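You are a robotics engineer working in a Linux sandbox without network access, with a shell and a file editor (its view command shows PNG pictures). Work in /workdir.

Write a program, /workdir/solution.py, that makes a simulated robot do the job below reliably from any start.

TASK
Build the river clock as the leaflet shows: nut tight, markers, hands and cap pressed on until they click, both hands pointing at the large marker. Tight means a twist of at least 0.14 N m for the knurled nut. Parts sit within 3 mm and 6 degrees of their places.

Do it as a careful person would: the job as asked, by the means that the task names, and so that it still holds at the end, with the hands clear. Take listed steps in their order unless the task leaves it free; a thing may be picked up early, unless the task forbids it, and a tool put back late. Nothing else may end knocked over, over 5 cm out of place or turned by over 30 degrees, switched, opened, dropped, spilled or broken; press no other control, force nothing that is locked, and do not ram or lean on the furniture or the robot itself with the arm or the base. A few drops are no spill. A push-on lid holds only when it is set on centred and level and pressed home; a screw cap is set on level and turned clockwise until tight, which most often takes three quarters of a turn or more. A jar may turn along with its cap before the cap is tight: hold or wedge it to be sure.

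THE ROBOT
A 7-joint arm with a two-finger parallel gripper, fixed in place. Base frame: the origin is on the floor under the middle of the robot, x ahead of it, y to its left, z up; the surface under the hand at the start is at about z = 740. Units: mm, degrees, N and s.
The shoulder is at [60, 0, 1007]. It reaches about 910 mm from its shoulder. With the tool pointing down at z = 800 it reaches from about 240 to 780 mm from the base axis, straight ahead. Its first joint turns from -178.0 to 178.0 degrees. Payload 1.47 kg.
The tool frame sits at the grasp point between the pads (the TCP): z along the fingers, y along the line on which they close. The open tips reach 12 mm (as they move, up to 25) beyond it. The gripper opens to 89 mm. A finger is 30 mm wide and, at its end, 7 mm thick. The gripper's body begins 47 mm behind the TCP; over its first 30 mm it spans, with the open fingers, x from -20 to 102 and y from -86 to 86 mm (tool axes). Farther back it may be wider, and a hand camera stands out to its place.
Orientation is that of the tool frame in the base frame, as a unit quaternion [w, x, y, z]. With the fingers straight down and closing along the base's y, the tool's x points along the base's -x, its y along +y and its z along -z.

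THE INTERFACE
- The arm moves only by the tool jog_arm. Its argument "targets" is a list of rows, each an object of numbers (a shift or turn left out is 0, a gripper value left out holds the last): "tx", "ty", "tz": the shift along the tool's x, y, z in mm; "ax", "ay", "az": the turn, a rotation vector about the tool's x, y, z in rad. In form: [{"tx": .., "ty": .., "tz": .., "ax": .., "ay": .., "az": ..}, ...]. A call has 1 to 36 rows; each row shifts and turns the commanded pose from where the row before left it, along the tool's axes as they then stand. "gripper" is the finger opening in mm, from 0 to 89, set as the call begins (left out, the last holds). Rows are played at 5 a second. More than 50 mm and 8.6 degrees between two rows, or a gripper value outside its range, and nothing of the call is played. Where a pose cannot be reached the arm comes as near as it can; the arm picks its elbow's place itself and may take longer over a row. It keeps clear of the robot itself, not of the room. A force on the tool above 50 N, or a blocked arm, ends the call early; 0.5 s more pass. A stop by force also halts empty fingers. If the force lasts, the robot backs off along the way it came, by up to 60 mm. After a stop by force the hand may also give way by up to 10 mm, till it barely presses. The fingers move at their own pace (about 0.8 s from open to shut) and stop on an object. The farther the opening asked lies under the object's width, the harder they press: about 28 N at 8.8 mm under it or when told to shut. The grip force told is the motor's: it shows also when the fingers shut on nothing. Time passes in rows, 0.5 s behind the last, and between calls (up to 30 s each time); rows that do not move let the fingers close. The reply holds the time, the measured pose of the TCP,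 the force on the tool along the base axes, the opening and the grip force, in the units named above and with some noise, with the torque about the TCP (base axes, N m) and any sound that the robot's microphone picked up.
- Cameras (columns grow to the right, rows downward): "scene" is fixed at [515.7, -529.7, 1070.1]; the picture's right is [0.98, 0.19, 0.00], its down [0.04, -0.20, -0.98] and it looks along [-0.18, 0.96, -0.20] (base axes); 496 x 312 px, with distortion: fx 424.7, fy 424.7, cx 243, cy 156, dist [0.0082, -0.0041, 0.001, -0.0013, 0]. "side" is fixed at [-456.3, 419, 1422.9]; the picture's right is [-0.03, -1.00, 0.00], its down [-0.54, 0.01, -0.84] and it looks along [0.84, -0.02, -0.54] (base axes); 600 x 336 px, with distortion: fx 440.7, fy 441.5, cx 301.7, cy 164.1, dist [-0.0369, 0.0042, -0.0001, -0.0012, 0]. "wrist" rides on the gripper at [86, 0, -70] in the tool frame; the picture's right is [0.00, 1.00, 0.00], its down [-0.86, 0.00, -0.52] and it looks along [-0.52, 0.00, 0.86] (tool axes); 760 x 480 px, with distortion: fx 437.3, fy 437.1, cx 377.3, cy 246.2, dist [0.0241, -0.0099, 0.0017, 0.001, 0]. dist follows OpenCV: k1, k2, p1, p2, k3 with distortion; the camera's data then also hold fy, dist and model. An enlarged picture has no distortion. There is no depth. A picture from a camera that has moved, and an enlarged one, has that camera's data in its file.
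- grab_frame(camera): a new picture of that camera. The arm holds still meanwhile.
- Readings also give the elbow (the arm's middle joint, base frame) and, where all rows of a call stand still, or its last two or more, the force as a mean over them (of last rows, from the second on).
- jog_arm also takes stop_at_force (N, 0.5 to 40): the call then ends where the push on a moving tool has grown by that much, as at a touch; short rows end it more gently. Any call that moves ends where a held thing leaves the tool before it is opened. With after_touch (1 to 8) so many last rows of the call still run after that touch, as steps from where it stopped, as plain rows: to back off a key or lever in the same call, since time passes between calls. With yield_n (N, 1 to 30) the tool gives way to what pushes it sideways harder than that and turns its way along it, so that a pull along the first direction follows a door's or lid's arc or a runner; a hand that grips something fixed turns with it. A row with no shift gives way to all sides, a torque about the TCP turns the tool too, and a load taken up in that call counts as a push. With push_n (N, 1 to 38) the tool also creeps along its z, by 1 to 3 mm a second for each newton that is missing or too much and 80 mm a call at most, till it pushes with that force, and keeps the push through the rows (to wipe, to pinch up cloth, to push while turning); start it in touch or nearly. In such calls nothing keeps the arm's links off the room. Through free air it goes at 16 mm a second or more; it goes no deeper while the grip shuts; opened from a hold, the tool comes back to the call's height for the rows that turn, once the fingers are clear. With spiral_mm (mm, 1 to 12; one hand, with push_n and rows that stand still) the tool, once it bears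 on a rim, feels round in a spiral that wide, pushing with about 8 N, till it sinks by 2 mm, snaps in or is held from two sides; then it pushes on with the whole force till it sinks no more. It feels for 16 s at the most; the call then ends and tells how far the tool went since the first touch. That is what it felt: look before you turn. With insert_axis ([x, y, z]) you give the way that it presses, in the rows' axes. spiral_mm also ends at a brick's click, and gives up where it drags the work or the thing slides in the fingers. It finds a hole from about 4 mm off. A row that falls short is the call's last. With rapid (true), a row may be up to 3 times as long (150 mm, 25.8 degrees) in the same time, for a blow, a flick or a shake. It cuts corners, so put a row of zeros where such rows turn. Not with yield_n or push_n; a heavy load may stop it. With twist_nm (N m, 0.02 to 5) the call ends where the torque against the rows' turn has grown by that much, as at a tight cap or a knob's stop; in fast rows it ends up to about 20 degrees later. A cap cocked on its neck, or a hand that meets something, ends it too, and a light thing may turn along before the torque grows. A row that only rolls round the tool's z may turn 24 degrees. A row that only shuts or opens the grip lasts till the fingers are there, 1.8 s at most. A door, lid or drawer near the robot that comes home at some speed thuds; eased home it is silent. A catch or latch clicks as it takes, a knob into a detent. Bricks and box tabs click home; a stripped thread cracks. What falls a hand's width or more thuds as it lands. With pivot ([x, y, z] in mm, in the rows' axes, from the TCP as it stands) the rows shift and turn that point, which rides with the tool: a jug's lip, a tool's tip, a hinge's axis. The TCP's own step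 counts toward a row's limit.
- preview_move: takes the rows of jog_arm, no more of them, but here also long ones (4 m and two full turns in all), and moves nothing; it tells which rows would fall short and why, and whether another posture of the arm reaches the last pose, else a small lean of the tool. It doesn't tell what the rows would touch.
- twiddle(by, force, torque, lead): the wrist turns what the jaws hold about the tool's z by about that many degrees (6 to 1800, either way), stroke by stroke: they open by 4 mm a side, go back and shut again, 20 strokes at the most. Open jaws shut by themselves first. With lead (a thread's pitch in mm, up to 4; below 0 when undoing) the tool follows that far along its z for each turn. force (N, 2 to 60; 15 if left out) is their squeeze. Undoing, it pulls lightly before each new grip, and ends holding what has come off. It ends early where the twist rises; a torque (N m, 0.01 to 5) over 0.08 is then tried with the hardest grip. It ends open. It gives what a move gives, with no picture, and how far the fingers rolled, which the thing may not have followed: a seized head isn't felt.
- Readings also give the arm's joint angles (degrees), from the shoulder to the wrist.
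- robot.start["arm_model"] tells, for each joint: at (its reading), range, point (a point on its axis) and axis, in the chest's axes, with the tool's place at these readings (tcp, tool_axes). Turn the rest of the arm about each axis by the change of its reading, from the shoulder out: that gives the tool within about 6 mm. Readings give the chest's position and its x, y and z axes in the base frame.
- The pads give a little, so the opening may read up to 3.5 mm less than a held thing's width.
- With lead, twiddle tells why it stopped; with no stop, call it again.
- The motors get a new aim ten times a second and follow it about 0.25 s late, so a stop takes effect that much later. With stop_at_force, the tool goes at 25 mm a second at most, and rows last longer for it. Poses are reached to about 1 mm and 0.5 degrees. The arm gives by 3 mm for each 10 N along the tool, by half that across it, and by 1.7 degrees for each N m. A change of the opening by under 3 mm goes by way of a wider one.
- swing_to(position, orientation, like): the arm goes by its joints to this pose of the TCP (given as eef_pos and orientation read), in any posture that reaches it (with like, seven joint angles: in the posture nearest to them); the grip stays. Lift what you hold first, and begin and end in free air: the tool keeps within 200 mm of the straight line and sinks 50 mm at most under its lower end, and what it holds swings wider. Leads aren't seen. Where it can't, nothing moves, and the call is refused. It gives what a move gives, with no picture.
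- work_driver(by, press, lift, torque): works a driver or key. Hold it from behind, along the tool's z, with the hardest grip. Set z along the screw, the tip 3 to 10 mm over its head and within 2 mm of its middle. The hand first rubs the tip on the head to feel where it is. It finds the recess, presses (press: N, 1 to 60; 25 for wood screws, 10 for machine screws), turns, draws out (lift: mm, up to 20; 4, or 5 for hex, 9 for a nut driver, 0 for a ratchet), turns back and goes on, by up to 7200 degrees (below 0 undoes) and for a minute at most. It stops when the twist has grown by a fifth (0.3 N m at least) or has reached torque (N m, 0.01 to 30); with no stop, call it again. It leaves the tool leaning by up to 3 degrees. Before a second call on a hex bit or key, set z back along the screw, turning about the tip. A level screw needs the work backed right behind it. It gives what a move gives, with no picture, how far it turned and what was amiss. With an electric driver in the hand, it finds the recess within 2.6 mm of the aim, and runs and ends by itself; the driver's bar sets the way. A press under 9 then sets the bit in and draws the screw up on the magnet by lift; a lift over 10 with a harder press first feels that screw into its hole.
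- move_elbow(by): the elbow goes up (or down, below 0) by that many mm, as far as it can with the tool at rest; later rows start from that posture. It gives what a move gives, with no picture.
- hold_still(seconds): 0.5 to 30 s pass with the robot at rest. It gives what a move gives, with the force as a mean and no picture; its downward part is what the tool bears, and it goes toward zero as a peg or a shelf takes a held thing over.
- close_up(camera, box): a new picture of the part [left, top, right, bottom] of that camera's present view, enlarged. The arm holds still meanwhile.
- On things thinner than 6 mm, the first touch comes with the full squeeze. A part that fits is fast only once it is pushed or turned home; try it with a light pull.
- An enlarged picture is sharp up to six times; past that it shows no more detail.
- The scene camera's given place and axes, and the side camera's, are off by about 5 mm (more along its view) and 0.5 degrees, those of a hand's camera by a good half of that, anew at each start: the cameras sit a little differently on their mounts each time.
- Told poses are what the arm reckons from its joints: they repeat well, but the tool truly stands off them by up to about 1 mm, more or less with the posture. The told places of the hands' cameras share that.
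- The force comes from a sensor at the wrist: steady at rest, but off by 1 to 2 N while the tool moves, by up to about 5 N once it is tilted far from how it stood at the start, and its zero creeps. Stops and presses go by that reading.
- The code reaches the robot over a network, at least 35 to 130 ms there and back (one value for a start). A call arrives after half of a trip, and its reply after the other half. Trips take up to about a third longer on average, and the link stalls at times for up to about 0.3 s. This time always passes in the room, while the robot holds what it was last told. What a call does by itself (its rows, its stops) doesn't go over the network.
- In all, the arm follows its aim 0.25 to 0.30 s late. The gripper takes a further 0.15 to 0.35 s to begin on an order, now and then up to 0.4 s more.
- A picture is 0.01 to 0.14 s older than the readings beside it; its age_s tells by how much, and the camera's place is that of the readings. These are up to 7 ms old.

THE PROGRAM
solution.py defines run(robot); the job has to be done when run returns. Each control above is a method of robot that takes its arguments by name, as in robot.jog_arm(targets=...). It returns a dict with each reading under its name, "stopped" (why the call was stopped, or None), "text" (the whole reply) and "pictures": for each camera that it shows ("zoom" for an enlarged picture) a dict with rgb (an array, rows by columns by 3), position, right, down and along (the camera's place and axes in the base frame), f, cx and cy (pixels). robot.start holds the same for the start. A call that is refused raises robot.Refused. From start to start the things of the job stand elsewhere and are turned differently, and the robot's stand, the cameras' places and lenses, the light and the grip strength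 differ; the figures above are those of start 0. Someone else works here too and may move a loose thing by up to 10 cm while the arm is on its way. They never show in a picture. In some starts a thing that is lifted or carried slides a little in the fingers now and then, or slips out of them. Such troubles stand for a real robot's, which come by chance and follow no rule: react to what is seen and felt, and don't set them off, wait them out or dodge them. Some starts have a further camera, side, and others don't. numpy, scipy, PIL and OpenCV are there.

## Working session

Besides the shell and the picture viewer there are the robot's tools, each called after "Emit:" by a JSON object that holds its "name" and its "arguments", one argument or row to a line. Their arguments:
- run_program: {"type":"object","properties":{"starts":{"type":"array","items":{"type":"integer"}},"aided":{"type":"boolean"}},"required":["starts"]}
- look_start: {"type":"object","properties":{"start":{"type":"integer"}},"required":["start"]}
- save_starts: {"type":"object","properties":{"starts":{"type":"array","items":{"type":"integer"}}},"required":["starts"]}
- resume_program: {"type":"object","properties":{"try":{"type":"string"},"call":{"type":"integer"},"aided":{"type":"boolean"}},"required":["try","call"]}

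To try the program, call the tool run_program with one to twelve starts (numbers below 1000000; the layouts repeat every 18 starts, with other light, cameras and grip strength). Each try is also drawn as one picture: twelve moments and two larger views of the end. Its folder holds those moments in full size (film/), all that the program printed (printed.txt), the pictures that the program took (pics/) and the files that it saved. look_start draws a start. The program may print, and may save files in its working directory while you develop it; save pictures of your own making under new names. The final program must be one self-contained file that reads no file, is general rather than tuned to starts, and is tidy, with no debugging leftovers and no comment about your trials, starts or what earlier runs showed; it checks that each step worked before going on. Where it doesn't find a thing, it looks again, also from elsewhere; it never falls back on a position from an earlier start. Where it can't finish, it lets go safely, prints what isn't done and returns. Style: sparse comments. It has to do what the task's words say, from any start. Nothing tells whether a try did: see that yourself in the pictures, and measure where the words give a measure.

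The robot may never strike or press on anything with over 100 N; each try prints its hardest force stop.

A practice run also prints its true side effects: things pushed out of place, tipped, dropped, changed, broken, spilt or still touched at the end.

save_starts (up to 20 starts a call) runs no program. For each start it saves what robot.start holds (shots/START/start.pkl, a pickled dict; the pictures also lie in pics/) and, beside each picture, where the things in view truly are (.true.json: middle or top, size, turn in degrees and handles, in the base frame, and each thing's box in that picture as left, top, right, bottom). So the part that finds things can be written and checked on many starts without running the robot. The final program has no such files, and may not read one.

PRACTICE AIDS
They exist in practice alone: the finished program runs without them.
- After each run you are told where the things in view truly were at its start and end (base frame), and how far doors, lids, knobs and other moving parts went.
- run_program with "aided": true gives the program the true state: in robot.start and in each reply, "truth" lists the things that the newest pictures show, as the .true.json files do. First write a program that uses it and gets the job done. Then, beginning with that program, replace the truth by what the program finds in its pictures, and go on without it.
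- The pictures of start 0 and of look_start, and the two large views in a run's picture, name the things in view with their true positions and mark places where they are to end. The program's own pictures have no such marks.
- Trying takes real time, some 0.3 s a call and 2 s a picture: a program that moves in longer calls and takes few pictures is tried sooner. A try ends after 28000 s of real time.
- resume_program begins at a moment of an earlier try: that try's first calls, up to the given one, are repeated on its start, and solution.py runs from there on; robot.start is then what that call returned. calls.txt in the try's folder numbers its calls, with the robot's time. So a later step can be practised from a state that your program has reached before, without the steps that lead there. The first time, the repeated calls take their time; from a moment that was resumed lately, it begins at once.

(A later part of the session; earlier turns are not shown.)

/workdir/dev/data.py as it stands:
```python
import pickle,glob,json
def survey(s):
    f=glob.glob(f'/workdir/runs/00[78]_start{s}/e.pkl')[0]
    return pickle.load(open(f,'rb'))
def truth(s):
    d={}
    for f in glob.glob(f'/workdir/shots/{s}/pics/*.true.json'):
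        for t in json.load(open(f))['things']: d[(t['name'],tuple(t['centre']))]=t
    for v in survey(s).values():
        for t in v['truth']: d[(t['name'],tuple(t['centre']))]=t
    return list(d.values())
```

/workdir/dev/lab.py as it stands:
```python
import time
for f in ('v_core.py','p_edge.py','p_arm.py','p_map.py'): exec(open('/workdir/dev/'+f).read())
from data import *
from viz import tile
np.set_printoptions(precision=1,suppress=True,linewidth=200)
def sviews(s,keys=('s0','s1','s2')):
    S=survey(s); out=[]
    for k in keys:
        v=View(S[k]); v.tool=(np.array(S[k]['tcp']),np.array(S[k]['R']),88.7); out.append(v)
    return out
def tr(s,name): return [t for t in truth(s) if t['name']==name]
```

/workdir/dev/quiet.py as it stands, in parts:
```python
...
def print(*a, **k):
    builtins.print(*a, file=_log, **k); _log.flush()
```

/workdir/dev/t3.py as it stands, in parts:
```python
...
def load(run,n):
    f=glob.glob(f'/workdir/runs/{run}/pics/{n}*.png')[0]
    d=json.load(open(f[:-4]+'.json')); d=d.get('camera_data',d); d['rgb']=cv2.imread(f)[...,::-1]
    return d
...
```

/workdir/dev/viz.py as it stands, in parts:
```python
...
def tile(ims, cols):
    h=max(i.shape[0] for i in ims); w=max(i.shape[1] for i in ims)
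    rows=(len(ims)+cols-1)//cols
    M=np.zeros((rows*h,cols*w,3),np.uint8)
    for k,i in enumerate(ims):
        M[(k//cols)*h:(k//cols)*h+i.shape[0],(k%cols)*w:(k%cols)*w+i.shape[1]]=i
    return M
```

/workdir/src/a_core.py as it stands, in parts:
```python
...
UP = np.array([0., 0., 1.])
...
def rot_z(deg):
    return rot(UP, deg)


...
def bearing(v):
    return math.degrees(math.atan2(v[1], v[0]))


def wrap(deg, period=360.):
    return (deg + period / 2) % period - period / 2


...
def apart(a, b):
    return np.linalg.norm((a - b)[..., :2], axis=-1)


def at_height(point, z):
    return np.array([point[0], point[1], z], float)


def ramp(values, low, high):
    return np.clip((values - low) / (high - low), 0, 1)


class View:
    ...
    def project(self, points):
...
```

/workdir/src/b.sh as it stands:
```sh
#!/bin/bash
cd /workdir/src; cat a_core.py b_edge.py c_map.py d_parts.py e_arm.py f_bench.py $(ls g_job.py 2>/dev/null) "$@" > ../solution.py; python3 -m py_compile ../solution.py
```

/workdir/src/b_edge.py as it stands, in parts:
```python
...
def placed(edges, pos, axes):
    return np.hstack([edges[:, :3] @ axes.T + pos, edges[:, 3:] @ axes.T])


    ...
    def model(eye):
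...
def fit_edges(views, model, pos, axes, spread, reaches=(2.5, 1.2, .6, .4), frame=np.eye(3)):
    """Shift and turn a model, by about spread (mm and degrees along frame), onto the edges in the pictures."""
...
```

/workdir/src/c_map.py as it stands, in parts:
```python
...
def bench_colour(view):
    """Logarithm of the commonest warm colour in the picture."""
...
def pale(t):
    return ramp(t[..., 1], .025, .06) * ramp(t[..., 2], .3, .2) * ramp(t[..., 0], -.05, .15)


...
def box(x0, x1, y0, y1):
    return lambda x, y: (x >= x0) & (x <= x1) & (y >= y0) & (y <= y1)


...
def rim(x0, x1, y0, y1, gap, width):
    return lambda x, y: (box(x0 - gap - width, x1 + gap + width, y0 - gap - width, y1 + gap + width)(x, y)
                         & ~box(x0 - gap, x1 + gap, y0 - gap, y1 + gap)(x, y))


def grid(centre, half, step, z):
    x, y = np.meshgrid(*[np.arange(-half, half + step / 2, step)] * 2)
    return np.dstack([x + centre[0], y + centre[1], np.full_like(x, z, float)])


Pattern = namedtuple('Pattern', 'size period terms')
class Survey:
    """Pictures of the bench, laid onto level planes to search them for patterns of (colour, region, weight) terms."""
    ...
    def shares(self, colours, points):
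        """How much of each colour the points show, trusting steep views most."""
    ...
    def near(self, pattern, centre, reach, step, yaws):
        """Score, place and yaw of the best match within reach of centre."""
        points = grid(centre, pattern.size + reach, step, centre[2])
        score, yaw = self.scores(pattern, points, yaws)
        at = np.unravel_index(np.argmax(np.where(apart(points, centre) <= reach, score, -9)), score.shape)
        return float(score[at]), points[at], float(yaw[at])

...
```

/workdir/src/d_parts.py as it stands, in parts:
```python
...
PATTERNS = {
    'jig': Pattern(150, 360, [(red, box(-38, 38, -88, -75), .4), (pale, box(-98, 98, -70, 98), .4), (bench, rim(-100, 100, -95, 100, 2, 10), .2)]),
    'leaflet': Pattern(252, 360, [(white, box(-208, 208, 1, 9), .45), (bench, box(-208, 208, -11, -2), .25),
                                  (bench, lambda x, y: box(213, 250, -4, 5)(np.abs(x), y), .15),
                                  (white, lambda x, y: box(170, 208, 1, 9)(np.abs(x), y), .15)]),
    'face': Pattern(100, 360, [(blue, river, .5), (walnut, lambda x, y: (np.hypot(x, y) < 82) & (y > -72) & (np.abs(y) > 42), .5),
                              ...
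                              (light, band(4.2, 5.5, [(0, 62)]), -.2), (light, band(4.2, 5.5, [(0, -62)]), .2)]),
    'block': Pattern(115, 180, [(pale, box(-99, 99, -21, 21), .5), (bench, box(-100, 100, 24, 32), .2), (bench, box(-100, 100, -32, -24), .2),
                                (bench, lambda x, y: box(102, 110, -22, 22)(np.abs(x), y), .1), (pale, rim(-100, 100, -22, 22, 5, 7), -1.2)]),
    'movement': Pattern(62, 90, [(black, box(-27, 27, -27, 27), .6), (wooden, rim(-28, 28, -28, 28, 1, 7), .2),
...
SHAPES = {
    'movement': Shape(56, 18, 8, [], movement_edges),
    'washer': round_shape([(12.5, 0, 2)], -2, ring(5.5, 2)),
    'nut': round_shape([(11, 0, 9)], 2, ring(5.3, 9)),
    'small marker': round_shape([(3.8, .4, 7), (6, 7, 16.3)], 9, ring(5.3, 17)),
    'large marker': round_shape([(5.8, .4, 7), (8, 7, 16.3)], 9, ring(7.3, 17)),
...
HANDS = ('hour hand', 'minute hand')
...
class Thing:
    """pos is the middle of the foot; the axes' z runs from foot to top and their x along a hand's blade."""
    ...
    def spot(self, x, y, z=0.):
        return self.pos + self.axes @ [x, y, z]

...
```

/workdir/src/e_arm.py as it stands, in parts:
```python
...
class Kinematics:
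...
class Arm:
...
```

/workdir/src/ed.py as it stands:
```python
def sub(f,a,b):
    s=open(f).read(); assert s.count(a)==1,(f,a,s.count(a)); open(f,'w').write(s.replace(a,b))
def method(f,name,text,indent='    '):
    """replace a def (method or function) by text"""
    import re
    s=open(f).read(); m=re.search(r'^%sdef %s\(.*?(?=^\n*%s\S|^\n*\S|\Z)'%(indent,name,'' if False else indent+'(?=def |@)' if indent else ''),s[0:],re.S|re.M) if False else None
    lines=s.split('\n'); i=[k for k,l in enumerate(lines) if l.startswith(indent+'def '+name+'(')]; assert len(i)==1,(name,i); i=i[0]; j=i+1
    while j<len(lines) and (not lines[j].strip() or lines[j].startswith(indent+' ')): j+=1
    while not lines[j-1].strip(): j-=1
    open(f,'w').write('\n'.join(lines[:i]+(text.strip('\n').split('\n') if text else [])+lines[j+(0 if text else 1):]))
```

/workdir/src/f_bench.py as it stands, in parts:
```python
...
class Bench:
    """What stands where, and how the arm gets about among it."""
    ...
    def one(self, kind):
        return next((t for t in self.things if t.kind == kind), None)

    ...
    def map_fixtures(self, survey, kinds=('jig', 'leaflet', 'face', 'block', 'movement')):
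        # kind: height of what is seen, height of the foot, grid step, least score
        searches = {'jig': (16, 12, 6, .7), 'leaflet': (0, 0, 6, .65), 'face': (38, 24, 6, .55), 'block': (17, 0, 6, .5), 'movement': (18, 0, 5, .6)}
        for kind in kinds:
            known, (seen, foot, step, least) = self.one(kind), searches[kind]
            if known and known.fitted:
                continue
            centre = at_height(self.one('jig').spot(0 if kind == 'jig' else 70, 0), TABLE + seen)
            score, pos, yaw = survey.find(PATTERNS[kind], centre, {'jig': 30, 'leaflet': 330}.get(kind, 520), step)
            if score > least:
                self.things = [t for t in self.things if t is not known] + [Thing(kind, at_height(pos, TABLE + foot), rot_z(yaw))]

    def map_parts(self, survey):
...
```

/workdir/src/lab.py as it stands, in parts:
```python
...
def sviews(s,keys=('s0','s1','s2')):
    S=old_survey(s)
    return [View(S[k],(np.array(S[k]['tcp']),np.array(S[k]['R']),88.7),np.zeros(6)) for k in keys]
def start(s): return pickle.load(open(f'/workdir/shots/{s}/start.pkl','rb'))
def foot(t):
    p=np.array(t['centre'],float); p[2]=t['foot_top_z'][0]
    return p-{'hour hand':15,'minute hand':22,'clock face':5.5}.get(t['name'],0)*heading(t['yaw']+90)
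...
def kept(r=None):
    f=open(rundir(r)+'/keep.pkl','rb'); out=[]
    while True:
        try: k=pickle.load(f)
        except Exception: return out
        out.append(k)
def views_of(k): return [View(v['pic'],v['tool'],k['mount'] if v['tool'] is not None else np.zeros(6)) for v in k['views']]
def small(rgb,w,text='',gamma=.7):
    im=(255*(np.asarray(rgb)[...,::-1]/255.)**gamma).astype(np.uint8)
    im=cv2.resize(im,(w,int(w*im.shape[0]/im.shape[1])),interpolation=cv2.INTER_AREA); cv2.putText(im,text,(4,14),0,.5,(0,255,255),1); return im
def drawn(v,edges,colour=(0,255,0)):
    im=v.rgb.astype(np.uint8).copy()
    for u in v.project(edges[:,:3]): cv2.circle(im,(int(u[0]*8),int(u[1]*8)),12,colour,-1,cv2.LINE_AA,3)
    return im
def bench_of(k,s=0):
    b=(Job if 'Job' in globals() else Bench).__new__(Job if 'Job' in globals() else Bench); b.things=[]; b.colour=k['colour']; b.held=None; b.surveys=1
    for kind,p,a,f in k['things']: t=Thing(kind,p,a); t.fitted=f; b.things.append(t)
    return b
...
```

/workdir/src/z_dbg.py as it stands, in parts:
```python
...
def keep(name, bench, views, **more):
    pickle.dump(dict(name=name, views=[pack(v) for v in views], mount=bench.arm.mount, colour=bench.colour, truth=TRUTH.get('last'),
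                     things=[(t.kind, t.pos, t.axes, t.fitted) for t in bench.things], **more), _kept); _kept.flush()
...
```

View /workdir/m1.png

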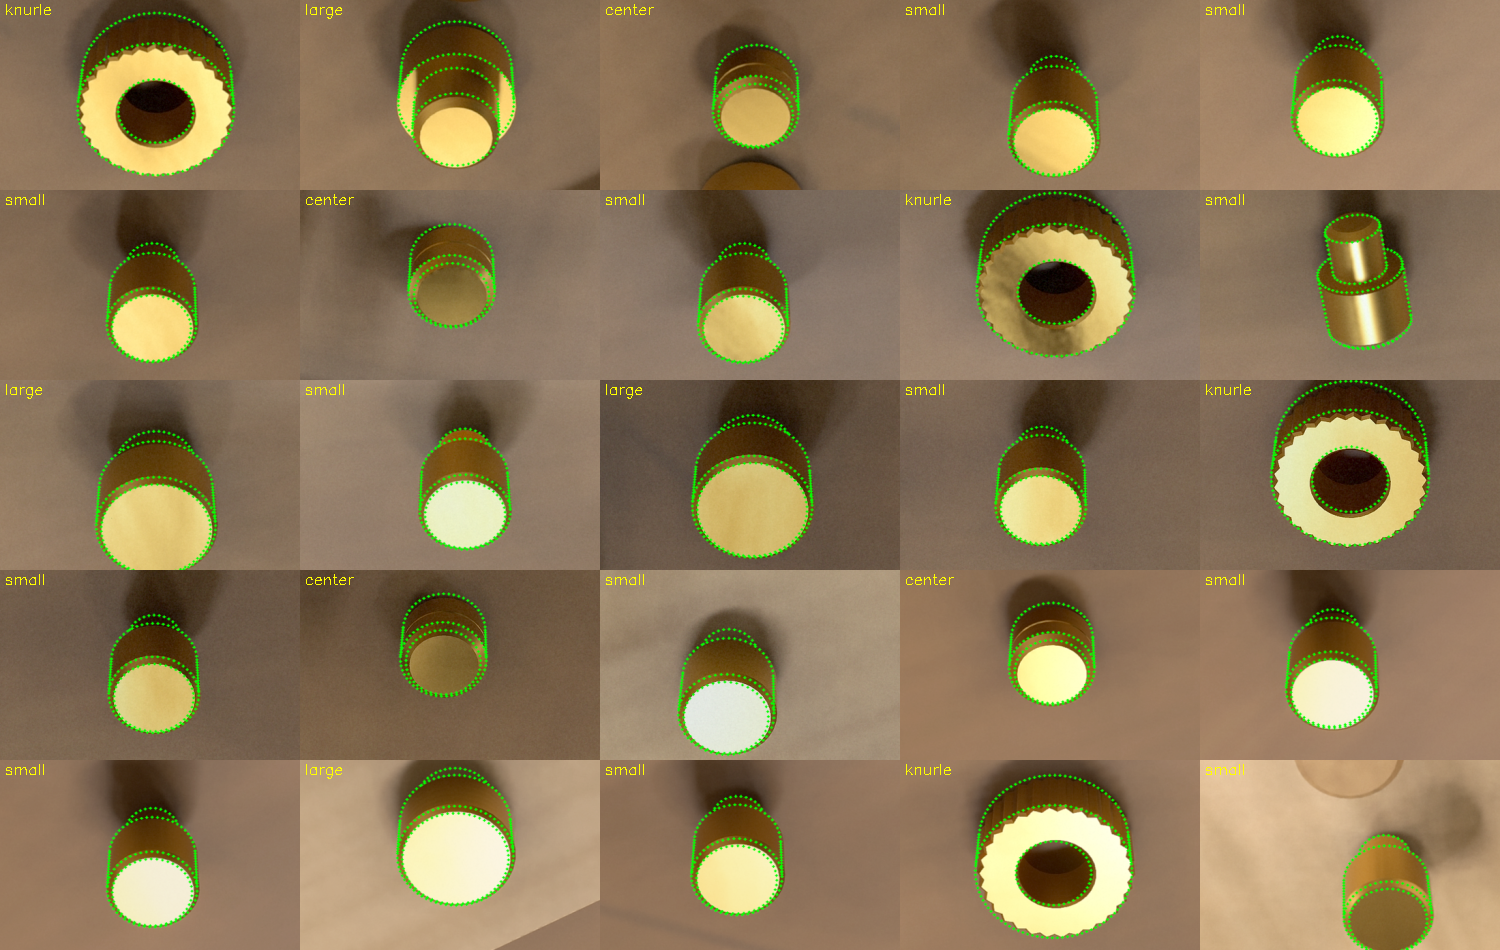

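```bash
cd /workdir/src; cat > t7.py <<'E'
from lab import *
ims=[]
for r in sys.argv[1:]:
    for k in kept(r):
        n=k['name']; V=views_of(k); t0=time.time()
        if n=='jig':
            j=[t for t in bench_of(k).things if t.kind=='jig'][0]
            f=fit_edges(V,jig_edges,j.pos,j.axes,[3,3,.5,0,0,2],(3.5,2,1.2,.6,.4)); model=jig_edges
            f1=[fit_edges([v],jig_edges,f.pos,f.axes,[3,3,0,0,0,2],(1.2,.6,.4)) for v in V]
            print(r,n,f.pos,'%.1f'%bearing(f.axes[:,0]),'moved',f.pos-j.pos,'%.1f'%(bearing(f.axes[:,0])-j.yaw),'%.2f'%f.share,[g.pos-f.pos for g in f1],'%.1fs'%(time.time()-t0))
        elif n in('washer','movement')+HANDS:
            p,a=k['guess']; T=min([t for t in k['truth'] if n in t['name']] or k['truth'],key=lambda t:apart(foot(t),p)); model=SHAPES[n].edges
            f=fit_edges(V,model,p,a,[3,3,.5,0,0,0 if n=='washer' else 6],(3,2,1.2,.6,.4))
            print(r,n,'err',f.pos-foot(T),'%.1f'%wrap(bearing(f.axes[:,0])-T['yaw'],90),'guess',p-foot(T),'%.1f'%wrap(bearing(a[:,0])-T['yaw'],90),'%.2f'%f.share,'%.1fs'%(time.time()-t0))
        else: continue
        v=V[-1]; ims.append(small(drawn(v,placed(model((v.pos-f.pos)@f.axes),f.pos,f.axes)),380,n))
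cv2.imwrite('/workdir/m1.png',tile(ims[:20],5))
E
python3 t7.py 023_start9 023_start15 023_start14 023_start22 022_start0
python3 - <<'E'
from lab import *
ims=[]
for r in ('023_start9','023_start15','023_start22'):
    for k in kept(r):
        if k['name']=='stud':
            T=min(k['truth'],key=lambda t:apart(foot(t),k['guess'][0]))
            if 'cap' in T['name']:
                v=views_of(k)[-1]; u=v.project(np.array(T['centre'])).astype(int); ims.append(small(cv2.resize(v.rgb[u[1]-100:u[1]+100,u[0]-100:u[0]+100],None,fx=2,fy=2),400,'',.6)); print(T)
cv2.imwrite('/workdir/m2.png',tile(ims,3))
E
```

```text
023_start9 jig [378.8 350.3 751.4] -45.1 moved [ 2.   0.1 -0.6] 0.4 0.65 [array([ 0. , -0.1,  0. ]), array([-0. ,  0.1,  0. ])] 0.2s
023_start9 hour hand err [0.6 0.2 0.1] 0.1 guess [0.2 0.9 0. ] -0.0 0.97 0.1s
023_start9 minute hand err [0.3 0.6 0.5] -0.6 guess [0.7 1.6 0. ] 1.9 0.86 0.1s
023_start9 movement err [-0.   0.2 -1.2] -0.4 guess [-2.2  0.2  0. ] 0.1 0.67 0.1s
023_start9 washer err [ 0.5  0.1 -0.6] -40.0 guess [-0.1  1.3  0. ] -40.0 0.85 0.1s
023_start15 jig [413.3 314.7 751.5] -45.0 moved [ 0.8  2.3 -0.5] 0.4 0.63 [array([-0., -0.,  0.]), array([ 0.2, -0.1,  0. ])] 0.1s
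023_start15 washer err [-1.   0.8 -0.7] -45.0 guess [-1.4  1.4  0. ] -45.0 0.83 0.1s
023_start15 movement err [-0.9  0.1 -1.6] -0.2 guess [-1.5  0.9  0. ] -0.1 0.69 0.1s
023_start15 minute hand err [-0.3  0.3  0.2] 0.2 guess [-0.4 -0.2  0. ] 2.4 0.89 0.1s
023_start15 hour hand err [-0.4  0.1 -0.4] -0.1 guess [-0.3  0.8  0. ] 1.2 0.96 0.1s
023_start14 jig [307.2 421.2 751.4] -44.9 moved [-0.5  2.3 -0.6] 0.6 0.62 [array([0.1, 0.1, 0. ]), array([-0.1,  0. ,  0. ])] 0.1s
023_start14 movement err [-0.7 -0.1 -1. ] 1.2 guess [-2.1 -0.4  0. ] -1.5 0.61 0.1s
023_start14 washer err [-6.7 -2.6 -0. ] 43.0 guess [-7.2 -2.9  0. ] 43.0 0.41 0.1s
023_start14 hour hand err [-258.7 -308.1   -0.6] 12.1 guess [-257.8 -308.8    0. ] 14.0 0.61 0.1s
023_start14 minute hand err [-161.8 -232.8   -0.5] 29.8 guess [-162.2 -232.7    0. ] 30.1 0.56 0.1s
023_start22 jig [555.4 385.5 751.1] -45.1 moved [-1.9  3.1 -0.9] 1.2 0.51 [array([0.3, 0.3, 0. ]), array([0.2, 0.3, 0. ])] 0.2s
023_start22 movement err [-0.1  0.2 -0.8] 0.2 guess [-1.2 -0.   0. ] 1.6 0.56 0.1s
023_start22 minute hand err [ 0.4 -0.3  1. ] 0.3 guess [1.5 0.4 0. ] 0.7 0.82 0.1s
023_start22 hour hand err [ 1.  -0.1  0.3] 0.6 guess [ 0.9 -0.7  0. ] 2.3 0.89 0.1s
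023_start22 washer err [ 0.2  0.3 -0.4] -45.0 guess [-0.4 -0.2  0. ] -45.0 0.75 0.1s
022_start0 jig [375.9 493.9 753.2] -47.2 moved [2.7 0.5 1.2] 0.0 0.21 [array([0.6, 0.2, 0. ]), array([-0.1, -0.1,  0. ])] 0.2s
022_start0 minute hand err [-2.3  6.   0.6] 0.9 guess [-2.1  4.3  0. ] 0.3 0.26 0.1s
022_start0 hour hand err [ 0.   0.6 -0.2] -0.8 guess [-1.8  2.4  0. ] 2.2 0.72 0.1s
022_start0 washer err [-8.3  1.3  0. ] 33.0 guess [-8.2  1.   0. ] 33.0 0.13 0.1s
{'name': 'center cap', 'centre': [497.0, 182.0, 745.0], 'size': [12.0, 12.0, 10.0], 'yaw': -138.0, 'tilt': 0, 'foot_top_z': [740.0, 749.0]}
{'name': 'center cap', 'centre': [554.0, 273.0, 745.0], 'size': [12.0, 12.0, 10.0], 'yaw': -173.0, 'tilt': 0, 'foot_top_z': [740.0, 749.0]}
{'name': 'center cap', 'centre': [673.0, 266.0, 745.0], 'size': [12.0, 12.0, 10.0], 'yaw': -148.0, 'tilt': 0, 'foot_top_z': [740.0, 749.0]}
```

View /workdir/m1.png

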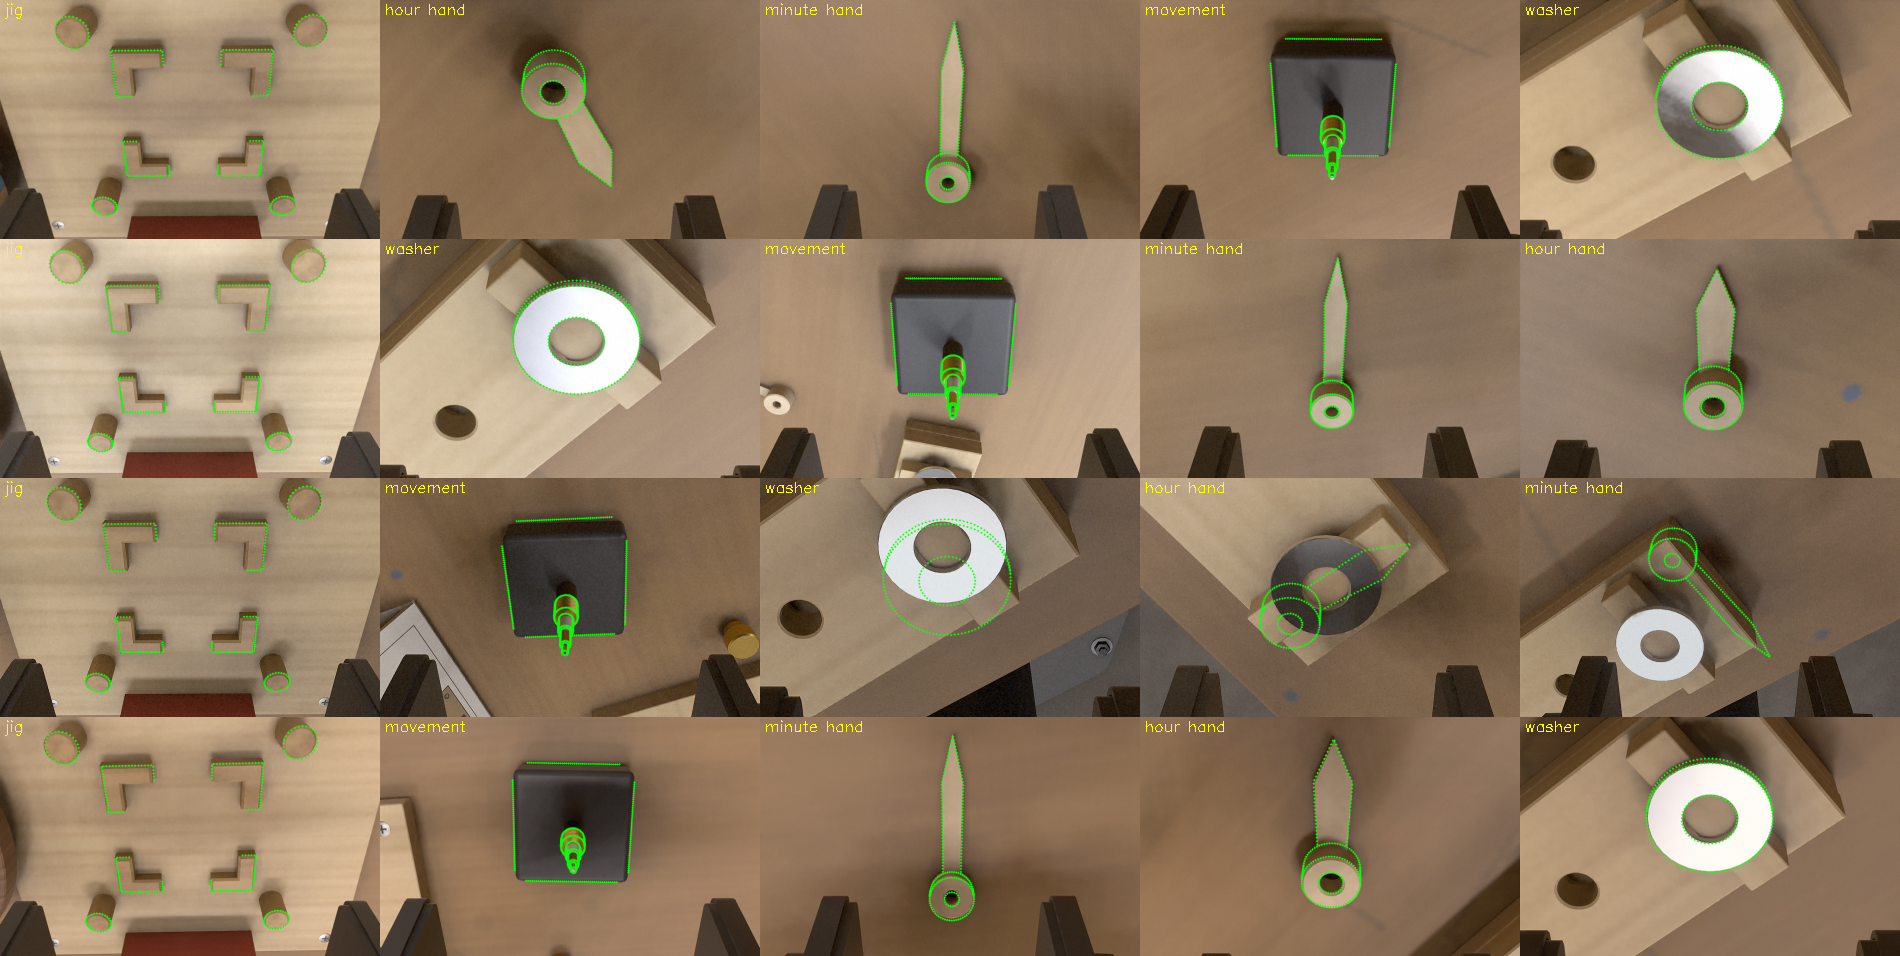

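View /workdir/m2.png

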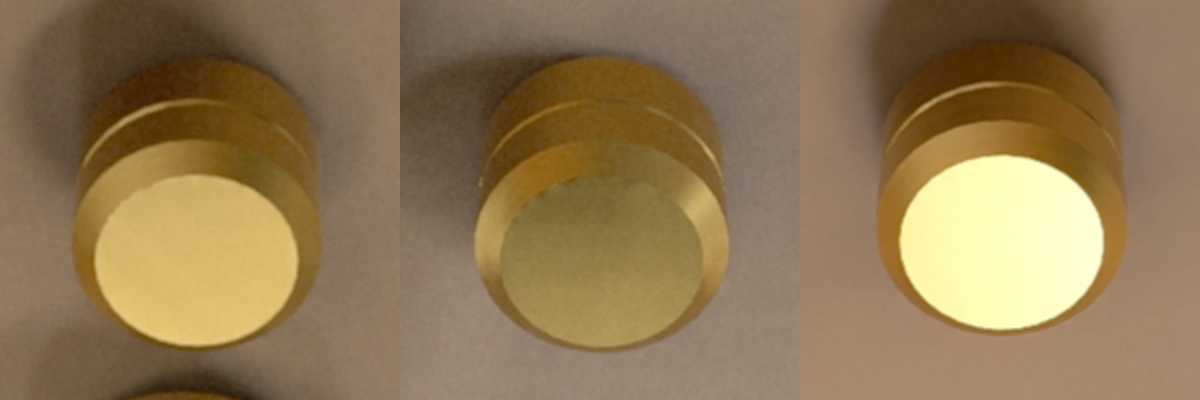

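```bash
cd /workdir/src; python3 - <<'E'
from lab import *
k=[k for k in kept('023_start14') if k['name']=='survey'][0]; V=views_of(k); S=Survey(V)
T=[t for t in k['truth']]; b=bench_of(k); j=b.one('jig')
pts=grid(j.spot(70,0),520,1.5,757)
sh=S.shares([pale,bench],pts)
im=np.dstack([sh[0],sh[1],0*sh[0]])[::-1]*255
ims=[small(v.rgb,620,'') for v in V]+[small(im,400,'',1)]
cv2.imwrite('/workdir/m1.png',tile(ims,2))
print(S.near(PATTERNS['block'],np.array([333,123,757.]),15,2.,np.arange(0,180,2)),S.near(PATTERNS['block'],np.array([584,308,757.]),15,2.,np.arange(0,180,2)))
print([np.exp(bench_colour(v)) for v in V],np.exp(k['colour']))
E
```

```text
(0.4699159860610962, array([335., 119., 757.]), 140.0) (0.5387332439422607, array([584., 306., 757.]), 50.0)
[array([124.9,  93.3,  65.4], dtype=float32), array([126.3,  93.3,  65.2], dtype=float32), array([129. ,  96.5,  66.7], dtype=float32)] [111.6  82.3  57.6]
```

View /workdir/m1.png

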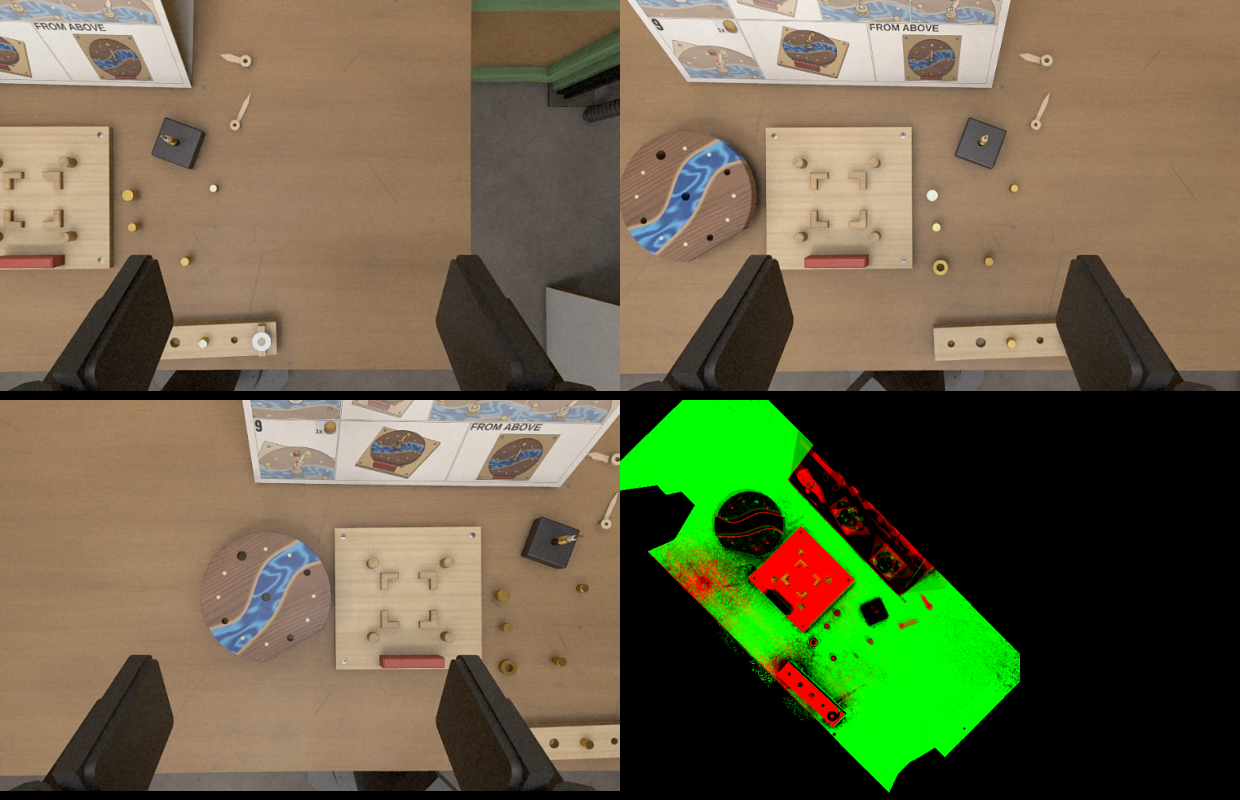

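```bash
cd /workdir/src; cat > t8.py <<'E'
from lab import *
np.set_printoptions(precision=2)
def cases():
    for s in range(18): yield str(s), sviews(s), old_truth(s)
    for r in ('022_start0','023_start9','023_start14','023_start15','023_start16','023_start22'):
        k=[k for k in kept(r) if k['name']=='survey'][0]; yield r, views_of(k), old_truth(int(r[9:])%18)
if __name__=='__main__':
  for name,V,T in cases():
    S=Survey(V); B=[t for t in T if t['name']=='drilled block'][0]
    P=np.array(B['centre'],float); P[2]=757
    R=rot_z(B['yaw']+(90 if B['size'][1]>B['size'][0] else 0))
    g=grid((0,0),1,.1,0)
    inn=P+(g*[95,18,0])@R.T; out=np.vstack([P+(g*[100,5,0]+[0,y,0])@R.T for y in (-40,40)])
    cs=[lambda t:t[...,0],lambda t:t[...,1],lambda t:t[...,2]]
    print(name,'block',np.array([np.median(x) for x in S.shares(cs,inn)]),'beside',np.array([np.percentile(x,70) for x in S.shares(cs,out)]))
E
python3 t8.py
```

```text
0 block [0.38 0.17 0.08] beside [-0.03  0.    0.02]
1 block [0.46 0.12 0.08] beside [0.01 0.02 0.03]
2 block [0.37 0.1  0.05] beside [0.03 0.02 0.04]
3 block [0.46 0.11 0.06] beside [0.01 0.02 0.04]
4 block [0.43 0.1  0.08] beside [0.02 0.01 0.03]
5 block [0.43 0.12 0.06] beside [0.06 0.03 0.04]
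6 block [0.49 0.11 0.07] beside [0.04 0.03 0.05]
7 block [0.48 0.11 0.07] beside [0.   0.02 0.04]
8 block [0.51 0.12 0.09] beside [0.11 0.03 0.07]
9 block [0.5  0.11 0.06] beside [0.05 0.03 0.06]
10 block [0.5  0.11 0.06] beside [-0.01  0.02  0.04]
11 block [0.41 0.11 0.06] beside [-0.03  0.02  0.04]
12 block [0.44 0.11 0.04] beside [0.04 0.02 0.03]
13 block [0.47 0.11 0.05] beside [-0.02  0.02  0.03]
14 block [0.51 0.13 0.11] beside [0.   0.03 0.06]
15 block [0.46 0.1  0.08] beside [0.02 0.01 0.03]
16 block [0.45 0.11 0.07] beside [-0.01  0.01  0.03]
17 block [0.51 0.12 0.08] beside [0.07 0.03 0.06]
022_start0 block [0.32 0.14 0.06] beside [-0.1  -0.    0.03]
023_start9 block [0.46 0.11 0.06] beside [0.04 0.02 0.05]
023_start14 block [0.47 0.13 0.09] beside [-0.05  0.06  0.11]
023_start15 block [0.41 0.1  0.08] beside [0.03 0.01 0.04]
023_start16 block [0.4  0.11 0.06] beside [-0.03  0.02  0.04]
023_start22 block [0.42 0.11 0.06] beside [0.02 0.02 0.04]
```

```bash
cd /workdir/src; python3 - <<'E'
from ed import *
sub('c_map.py',"ramp(t[..., 2], .3, .2) * ramp(t[..., 0], -.05, .15)","ramp(t[..., 2], .3, .2) * ramp(t[..., 0], .03, .22)")
sub('d_parts.py',"""    'block': Pattern(115, 180, [(pale, box(-99, 99, -21, 21), .5), (bench, box(-100, 100, 24, 32), .2), (bench, box(-100, 100, -32, -24), .2),
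                                (bench, lambda x, y: box(102, 110, -22, 22)(np.abs(x), y), .1), (pale, rim(-100, 100, -22, 22, 5, 7), -1.2)]),""",
"""    'block': Pattern(115, 180, [(pale, box(-99, 99, -21, 21), 1), (pale, rim(-100, 100, -22, 22, 2, 10), -1.5)]),""")
sub('f_bench.py',"'block': (17, 0, 6, .5)","'block': (17, 0, 6, .4)")
E
cat > t9.py <<'E'
from t8 import *
jigs=pickle.load(open('../dev/jigs.pkl','rb'))
np.set_printoptions(precision=0)
NAMES={'clock face':'face','clock movement':'movement','drilled block':'block','knurled nut':'nut'}
def check(name,V,T,s):
    b=Bench.__new__(Bench); b.things=[Thing('jig',at_height(jigs[s][1],752),rot_z(jigs[s][2]))]; b.surveys=1
    b.arm=Arm.__new__(Arm); b.arm.kin=Kinematics(start(s))
    S=Survey(V); t0=time.time(); b.map_fixtures(S); t1=time.time(); b.map_parts(S); t2=time.time()
    T=[t for t in T if t['name']!='drying rest']; out=[]
    for t in b.things:
        if t.kind in('jig','leaflet'): out.append(t.kind[0]); continue
        c=min(T,key=lambda c:apart(foot(c),t.pos)); d=apart(foot(c),t.pos)
        ok=d<10 and (NAMES.get(c['name'],c['name'])==t.kind or t.kind=='stud' and ('marker' in c['name'] or 'cap' in c['name']))
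        if ok: T.remove(c)
        if not ok: out.append('FALSE %s %s'%(t.kind,t.pos))
        elif t.kind in HANDS: out.append('%.0f/%.0f/%.2f'%(d,wrap(t.yaw-c['yaw']-90),S.near(PATTERNS[t.kind],t.pos+4*UP,1,.7,[t.yaw])[0]))
        elif t.kind=='block': out.append('B%.0f/%.2f'%(d,S.near(PATTERNS['block'],t.pos+17*UP,3,2.,[t.yaw])[0]))
    print(name,' '.join(out),'missed',[c['name'] for c in T if c['name']!='leaflet'],len(b.free),'%.1f %.1f'%(t1-t0,t2-t1),flush=True)
for name,V,T in cases(): check(name,V,T,int(name.split('start')[-1])%18)
E
python3 t9.py
```

```text
0 j l B6/0.88 4/6/0.95 4/1/0.92 missed [] 2698 2.5 4.6
1 j l B4/0.88 4/4/0.94 6/0/0.92 missed [] 2911 2.2 5.0
2 j l B5/0.87 4/4/0.94 5/4/0.89 missed [] 3236 2.1 5.5
3 j l B3/0.90 4/3/0.98 4/1/0.96 missed [] 3024 2.7 6.7
4 j B2/0.89 2/-0/0.94 3/1/0.91 missed [] 3179 2.8 6.3
5 j l B3/0.87 4/1/0.96 4/2/0.95 missed [] 2658 3.0 6.6
6 j l B3/0.89 2/1/0.96 4/1/0.93 missed [] 2429 3.0 7.6
7 j l B2/0.89 3/2/0.95 1/6/0.92 missed [] 3477 2.7 7.8
8 j l B4/0.85 3/3/0.92 2/0/0.86 FALSE stud [364. 739. 740.] missed [] 2900 2.8 8.4
9 j l B4/0.88 4/1/0.95 3/-1/0.94 missed [] 2972 3.2 7.0
10 j l B3/0.89 1/1/0.96 3/3/0.83 missed [] 3009 3.0 12.6
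11 j l B3/0.86 1/2/0.92 2/-1/0.88 missed [] 3147 4.7 12.3
12 j l B1/0.88 2/2/0.99 1/3/0.97 missed [] 2967 3.5 7.6
13 j l B3/0.89 2/2/0.96 1/2/0.96 missed [] 2730 2.9 7.2
14 j l B3/0.83 6/2/0.94 5/0/0.88 FALSE stud [342. 795. 740.] FALSE stud [320. 757. 740.] FALSE stud [328. 771. 740.] missed [] 2920 3.6 7.2
15 j l B5/0.88 3/0/0.94 4/2/0.91 FALSE stud [334. 707. 740.] missed [] 2874 3.3 8.2
16 j B3/0.89 2/-1/0.93 2/0/0.56 missed [] 2790 4.0 8.3
17 j l B3/0.88 4/-3/0.99 5/2/0.93 missed [] 2904 3.6 9.9
022_start0 j l B6/0.81 5/-1/0.84 3/4/0.78 FALSE stud [411. 156. 740.] FALSE stud [265. 486. 752.] FALSE stud [573. 216. 757.] FALSE stud [589. 206. 757.] missed ['small hour marker'] 3832 4.9 7.8
023_start9 j l B1/0.89 1/1/0.97 2/1/0.96 missed [] 3296 4.6 8.6
023_start14 j l B1/0.80 3/4/0.95 1/0/0.91 missed [] 2994 5.0 8.7
023_start15 j l B1/0.88 1/2/0.97 1/2/0.94 FALSE stud [341. 762. 740.] FALSE stud [333. 742. 740.] FALSE stud [325. 724. 740.] missed [] 3020 3.2 10.2
023_start16 j l B4/0.87 2/-0/0.93 2/1/0.92 missed [] 3327 3.3 8.5
023_start22 j l B1/0.88 1/-0/0.98 1/1/0.96 FALSE stud [915. 396. 740.] missed [] 3655 3.0 8.7
```

```bash
cd /workdir; grep -H "hold" runs/01[0-4]_start*/log.txt | cut -c1-220; cat dev/e5.py dev/e6.py; python3 - <<'E'
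import pickle,glob
for r in ('011','012','013','014'):
    for f in glob.glob('/workdir/runs/%s_*/keep.pkl'%r):
        K=pickle.load(open(f,'rb')); print(f,{k:list(v) if isinstance(v,dict) else type(v) for k,v in K.items()})
E
```

```text
runs/011_start0/log.txt:hold [-0.17 -7.42 77.77] [-0.02 -0.09 -0.1 ]
runs/013_start0/log.txt:hold [ 0.76 -7.34 77.44] true [-1.27 -1.85 78.97] -0.28999999999999915 (0, [842.0, 857.0])
def run(robot):
    arm = Arm(robot); arm.mount = np.array([-0.6738, -1.5214, 1.0824, 0.2219, 0.4065, -0.2575])
    c, fyaw, J, jyaw = np.array([229.85, 627.25, 778.0]), -23.71, np.array([377.8, 492.5, 752]), -44.7
    az, side = 262, 1
    hold = pick_face(arm, c, fyaw, az, side)
    R = sideways(jyaw + az + 180, 0, side)
    p = J - R @ [hold[0], 0, hold[2]]; p[2] = 838
    arm.move(np.r_[p[:2], 850], R, step=20, turn=4)
    arm.move(p, R, rest=3)
    keep('over', arm.look(), mount=arm.mount, pos=arm.pos, axes=arm.axes)
    t = true_face(robot); log(t)
    arm.shift(np.r_[(np.array([378.8, 492.2]) - t[0][:2]), -4], rest=3)
    log(true_face(robot)); keep('spy', spy(robot, J + [0, 0, 70], 62))
    keep('over2', arm.look(), mount=arm.mount, pos=arm.pos, axes=arm.axes)
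    for k, b in enumerate(([300, 0, 490, 120], [300, 120, 490, 240], [300, 240, 490, 360], [300, 360, 490, 480], [150, 190, 340, 310])):
        keep('z%d' % k, View(robot.close_up(camera='wrist', box=b)['pictures']['zoom']), mount=arm.mount, pos=arm.pos, axes=arm.axes)
    p = arm.aim[0].copy(); log('P', p)
    arm.move(np.r_[p[:2], 809], rest=2, stop_at_force=3., step=3)
    keep('spy2', spy(robot, J + [0, 0, 50], 62))
    arm.move(np.r_[p[:2], 801], rest=3, stop_at_force=3., step=2)
    keep('spy3', spy(robot, J + [0, 0, 50], 62))
    arm.jog([], rest=3)
def now(robot, name):
    t = [x for x in robot.grab_frame(camera='scene').get('truth', []) if x['name'] == name]
    return [(x['centre'], x['yaw'], x['tilt'], x['foot_top_z']) for x in t]
def run(robot):
    arm = Arm(robot); arm.mount = np.array([-0.6738, -1.5214, 1.0824, 0.2219, 0.4065, -0.2575])
    c, fyaw, J, jyaw = np.array([229.85, 627.25, 778.0]), -23.71, np.array([377.8, 492.5, 752]), -44.7
    az, side, depth, dz = 262, 1, 21., 1.
    F = rot_z(fyaw); base = np.r_[c[:2], 764. + dz]
    r = min(85., 74. / math.cos(math.radians(az - 270)))
    axis = heading(fyaw - 12); pivot = base + 60 * heading(fyaw + 78)
    def pose(tilt, dip, w, gap=0.):
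        T = rot(axis, -tilt)
        return pinch_pose(pivot + T @ (base + F @ heading(az) * r - pivot), T @ F, az, dip - tilt, w, side, depth, gap)
    p, R = pose(0, 32, 36, 2.)
    back = heading(fyaw + az) * 40
    arm.grip(36)
    arm.swing(p + back + [0, 0, 130], R)
    arm.move(p + back + [0, 0, 25], R, rest=1)
    arm.move(p + back, R, rest=2, stop_at_force=6.)
    arm.move(p, R, rest=2, stop_at_force=6.)
    def show(k):
        log(k, now(robot, 'clock face')); keep('w%s' % k, arm.close_up(arm.pos + arm.axes @ [0, 0, 12], 30), mount=arm.mount, pos=arm.pos, axes=arm.axes)
    show('a')
    for t in (0, 2, 4, 6):
        arm.jog([pose(t, 32 - 2 * t, 36)], rest=2, turn=2.5); show(t)
    arm.grip(24); show('g')
/workdir/runs/011_start0/keep.pkl {'held': ['pic', 'mount', 'pos', 'axes'], 'over': ['pic', 'mount', 'pos', 'axes']}
/workdir/runs/012_start0/keep.pkl {'wa': ['pic', 'mount', 'pos', 'axes'], 'w0': ['pic', 'mount', 'pos', 'axes'], 'w2': ['pic', 'mount', 'pos', 'axes'], 'w4': ['pic', 'mount', 'pos', 'axes'], 'w6': ['pic', 'mount', 'pos', 'axes'], 'wg': ['pic', 'mount', 'pos', 'axes']}
/workdir/runs/013_start0/keep.pkl {'over': ['pic', 'mount', 'pos', 'axes'], 'spy': ['pic'], 'over2': ['pic', 'mount', 'pos', 'axes'], 'z0': ['pic', 'mount', 'pos', 'axes'], 'z1': ['pic', 'mount', 'pos', 'axes'], 'z2': ['pic', 'mount', 'pos', 'axes'], 'z3': ['pic', 'mount', 'pos', 'axes'], 'z4': ['pic', 'mount', 'pos', 'axes'], 'spy2': ['pic'], 'spy3': ['pic']}
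/workdir/runs/014_start0/keep.pkl {'a': ['pic'], 'b': ['pic'], 'c': ['pic'], 'd': ['pic'], 'e': ['pic']}
```

```bash
cd /workdir/src; cat ../runs/013_start0/log.txt | cut -c1-170 | tail -22; python3 - <<'E'
from lab import *
K=pickle.load(open('/workdir/runs/013_start0/keep.pkl','rb'))
ims=[small(K[k]['pic']['rgb'],760,k,.6) for k in ('over2','spy2')]
cv2.imwrite('/workdir/m1.png',tile(ims,2)); print(K['over2']['pos'],K['over2']['axes'],K['over2']['pic'].keys())
E
```

```text
 74 grip<pick_face 386.6,501.8,880.2 d 0.1,0.0,0.1 F -0.3,-0.0,0.2 T 0.02,-0.06,0.00 w 36.0 0
 77 swing<pick_face 172.1,534.3,909.8 d -214.4,32.5,29.7 F -0.5,0.8,-1.1 T 0.06,-0.12,-0.11 w 36.0 0
swing True
 79 move<pick_face 173.0,534.8,805.8 d 0.4,0.3,0.5 F -0.2,0.6,-0.9 T 0.06,-0.08,-0.06 w 36.0 0
 81 move<pick_face 173.1,535.1,780.9 d 0.5,0.6,0.6 F -0.5,0.6,-1.1 T 0.06,-0.09,-0.06 w 36.0 0
 84 move<pick_face 194.1,568.9,780.6 d 0.5,0.4,0.3 F -0.7,0.4,-1.0 T 0.10,-0.14,-0.09 w 36.0 0
 86 pick_face 197.6,573.6,801.2 d 1.0,0.7,0.4 F -0.4,1.1,-1.8 T 0.08,-0.11,-0.14 w 36.0 1
 87 grip<pick_face 197.6,573.5,801.5 d 1.0,0.6,0.7 F -0.7,1.0,-2.0 T 0.12,-0.12,-0.12 w 22.4 1
 88 pick_face 197.9,575.8,803.1 d -0.1,0.8,1.0 F -0.7,1.0,-1.8 T 0.09,-0.11,-0.15 w 22.4 0
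 90 grip<pick_face 198.9,576.0,802.7 d 0.9,1.0,0.6 F -0.7,1.0,-1.3 T 0.15,-0.09,-0.24 w 13.9 28
 91 move<shift 198.9,575.4,822.3 d 0.9,0.4,0.2 F -0.6,0.8,-3.5 T -0.02,-0.04,-0.15 w 13.9 28
 93 move<pick_face 198.1,575.5,850.6 d 0.1,0.5,0.6 F -0.7,1.5,-3.1 T -0.01,0.01,-0.22 w 13.9 28
hold [ 0.76 -7.34 77.44] true [-1.27 -1.85 78.97] -0.28999999999999915 (0, [842.0, 857.0])
 96 move 317.3,444.8,851.1 d 0.6,-0.2,1.1 F -0.9,1.3,-3.7 T 0.03,-0.03,-0.23 w 13.9 28
 98 move 316.9,444.9,838.5 d 0.2,-0.1,0.5 F -0.7,1.6,-3.6 T 0.00,0.01,-0.29 w 13.9 28
(array([381.11, 492.11, 837.  ]), -45.0, 0, [830.0, 845.0])
 99 move<shift 314.3,445.3,834.3 d -0.0,0.2,0.3 F -1.0,1.3,-3.5 T 0.01,-0.01,-0.24 w 13.9 28
(array([378.11, 492.11, 833.  ]), -45.0, 0, [826.0, 840.0])
P [314.34 445.06 834.  ]
 104 move 314.7,445.0,809.0 d 0.4,-0.1,0.0 F -0.7,1.4,-3.7 T 0.06,-0.06,-0.24 w 13.9 28
 106 move 314.7,445.2,800.9 d 0.4,0.1,-0.1 F -0.8,1.2,-3.8 T 0.04,-0.04,-0.19 w 13.9 28
 108  314.7,445.2,801.0 d 0.4,0.1,0.0 F -0.6,1.1,-3.8 T 0.03,-0.03,-0.19 w 13.9 28
[314.3 445.3 834.3] [[-0.6  0.   0.8]
 [ 0.8 -0.   0.6]
 [ 0.   1.   0. ]] dict_keys(['rgb', 'position', 'right', 'down', 'along', 'f', 'fy', 'cx', 'cy', 'dist'])
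```

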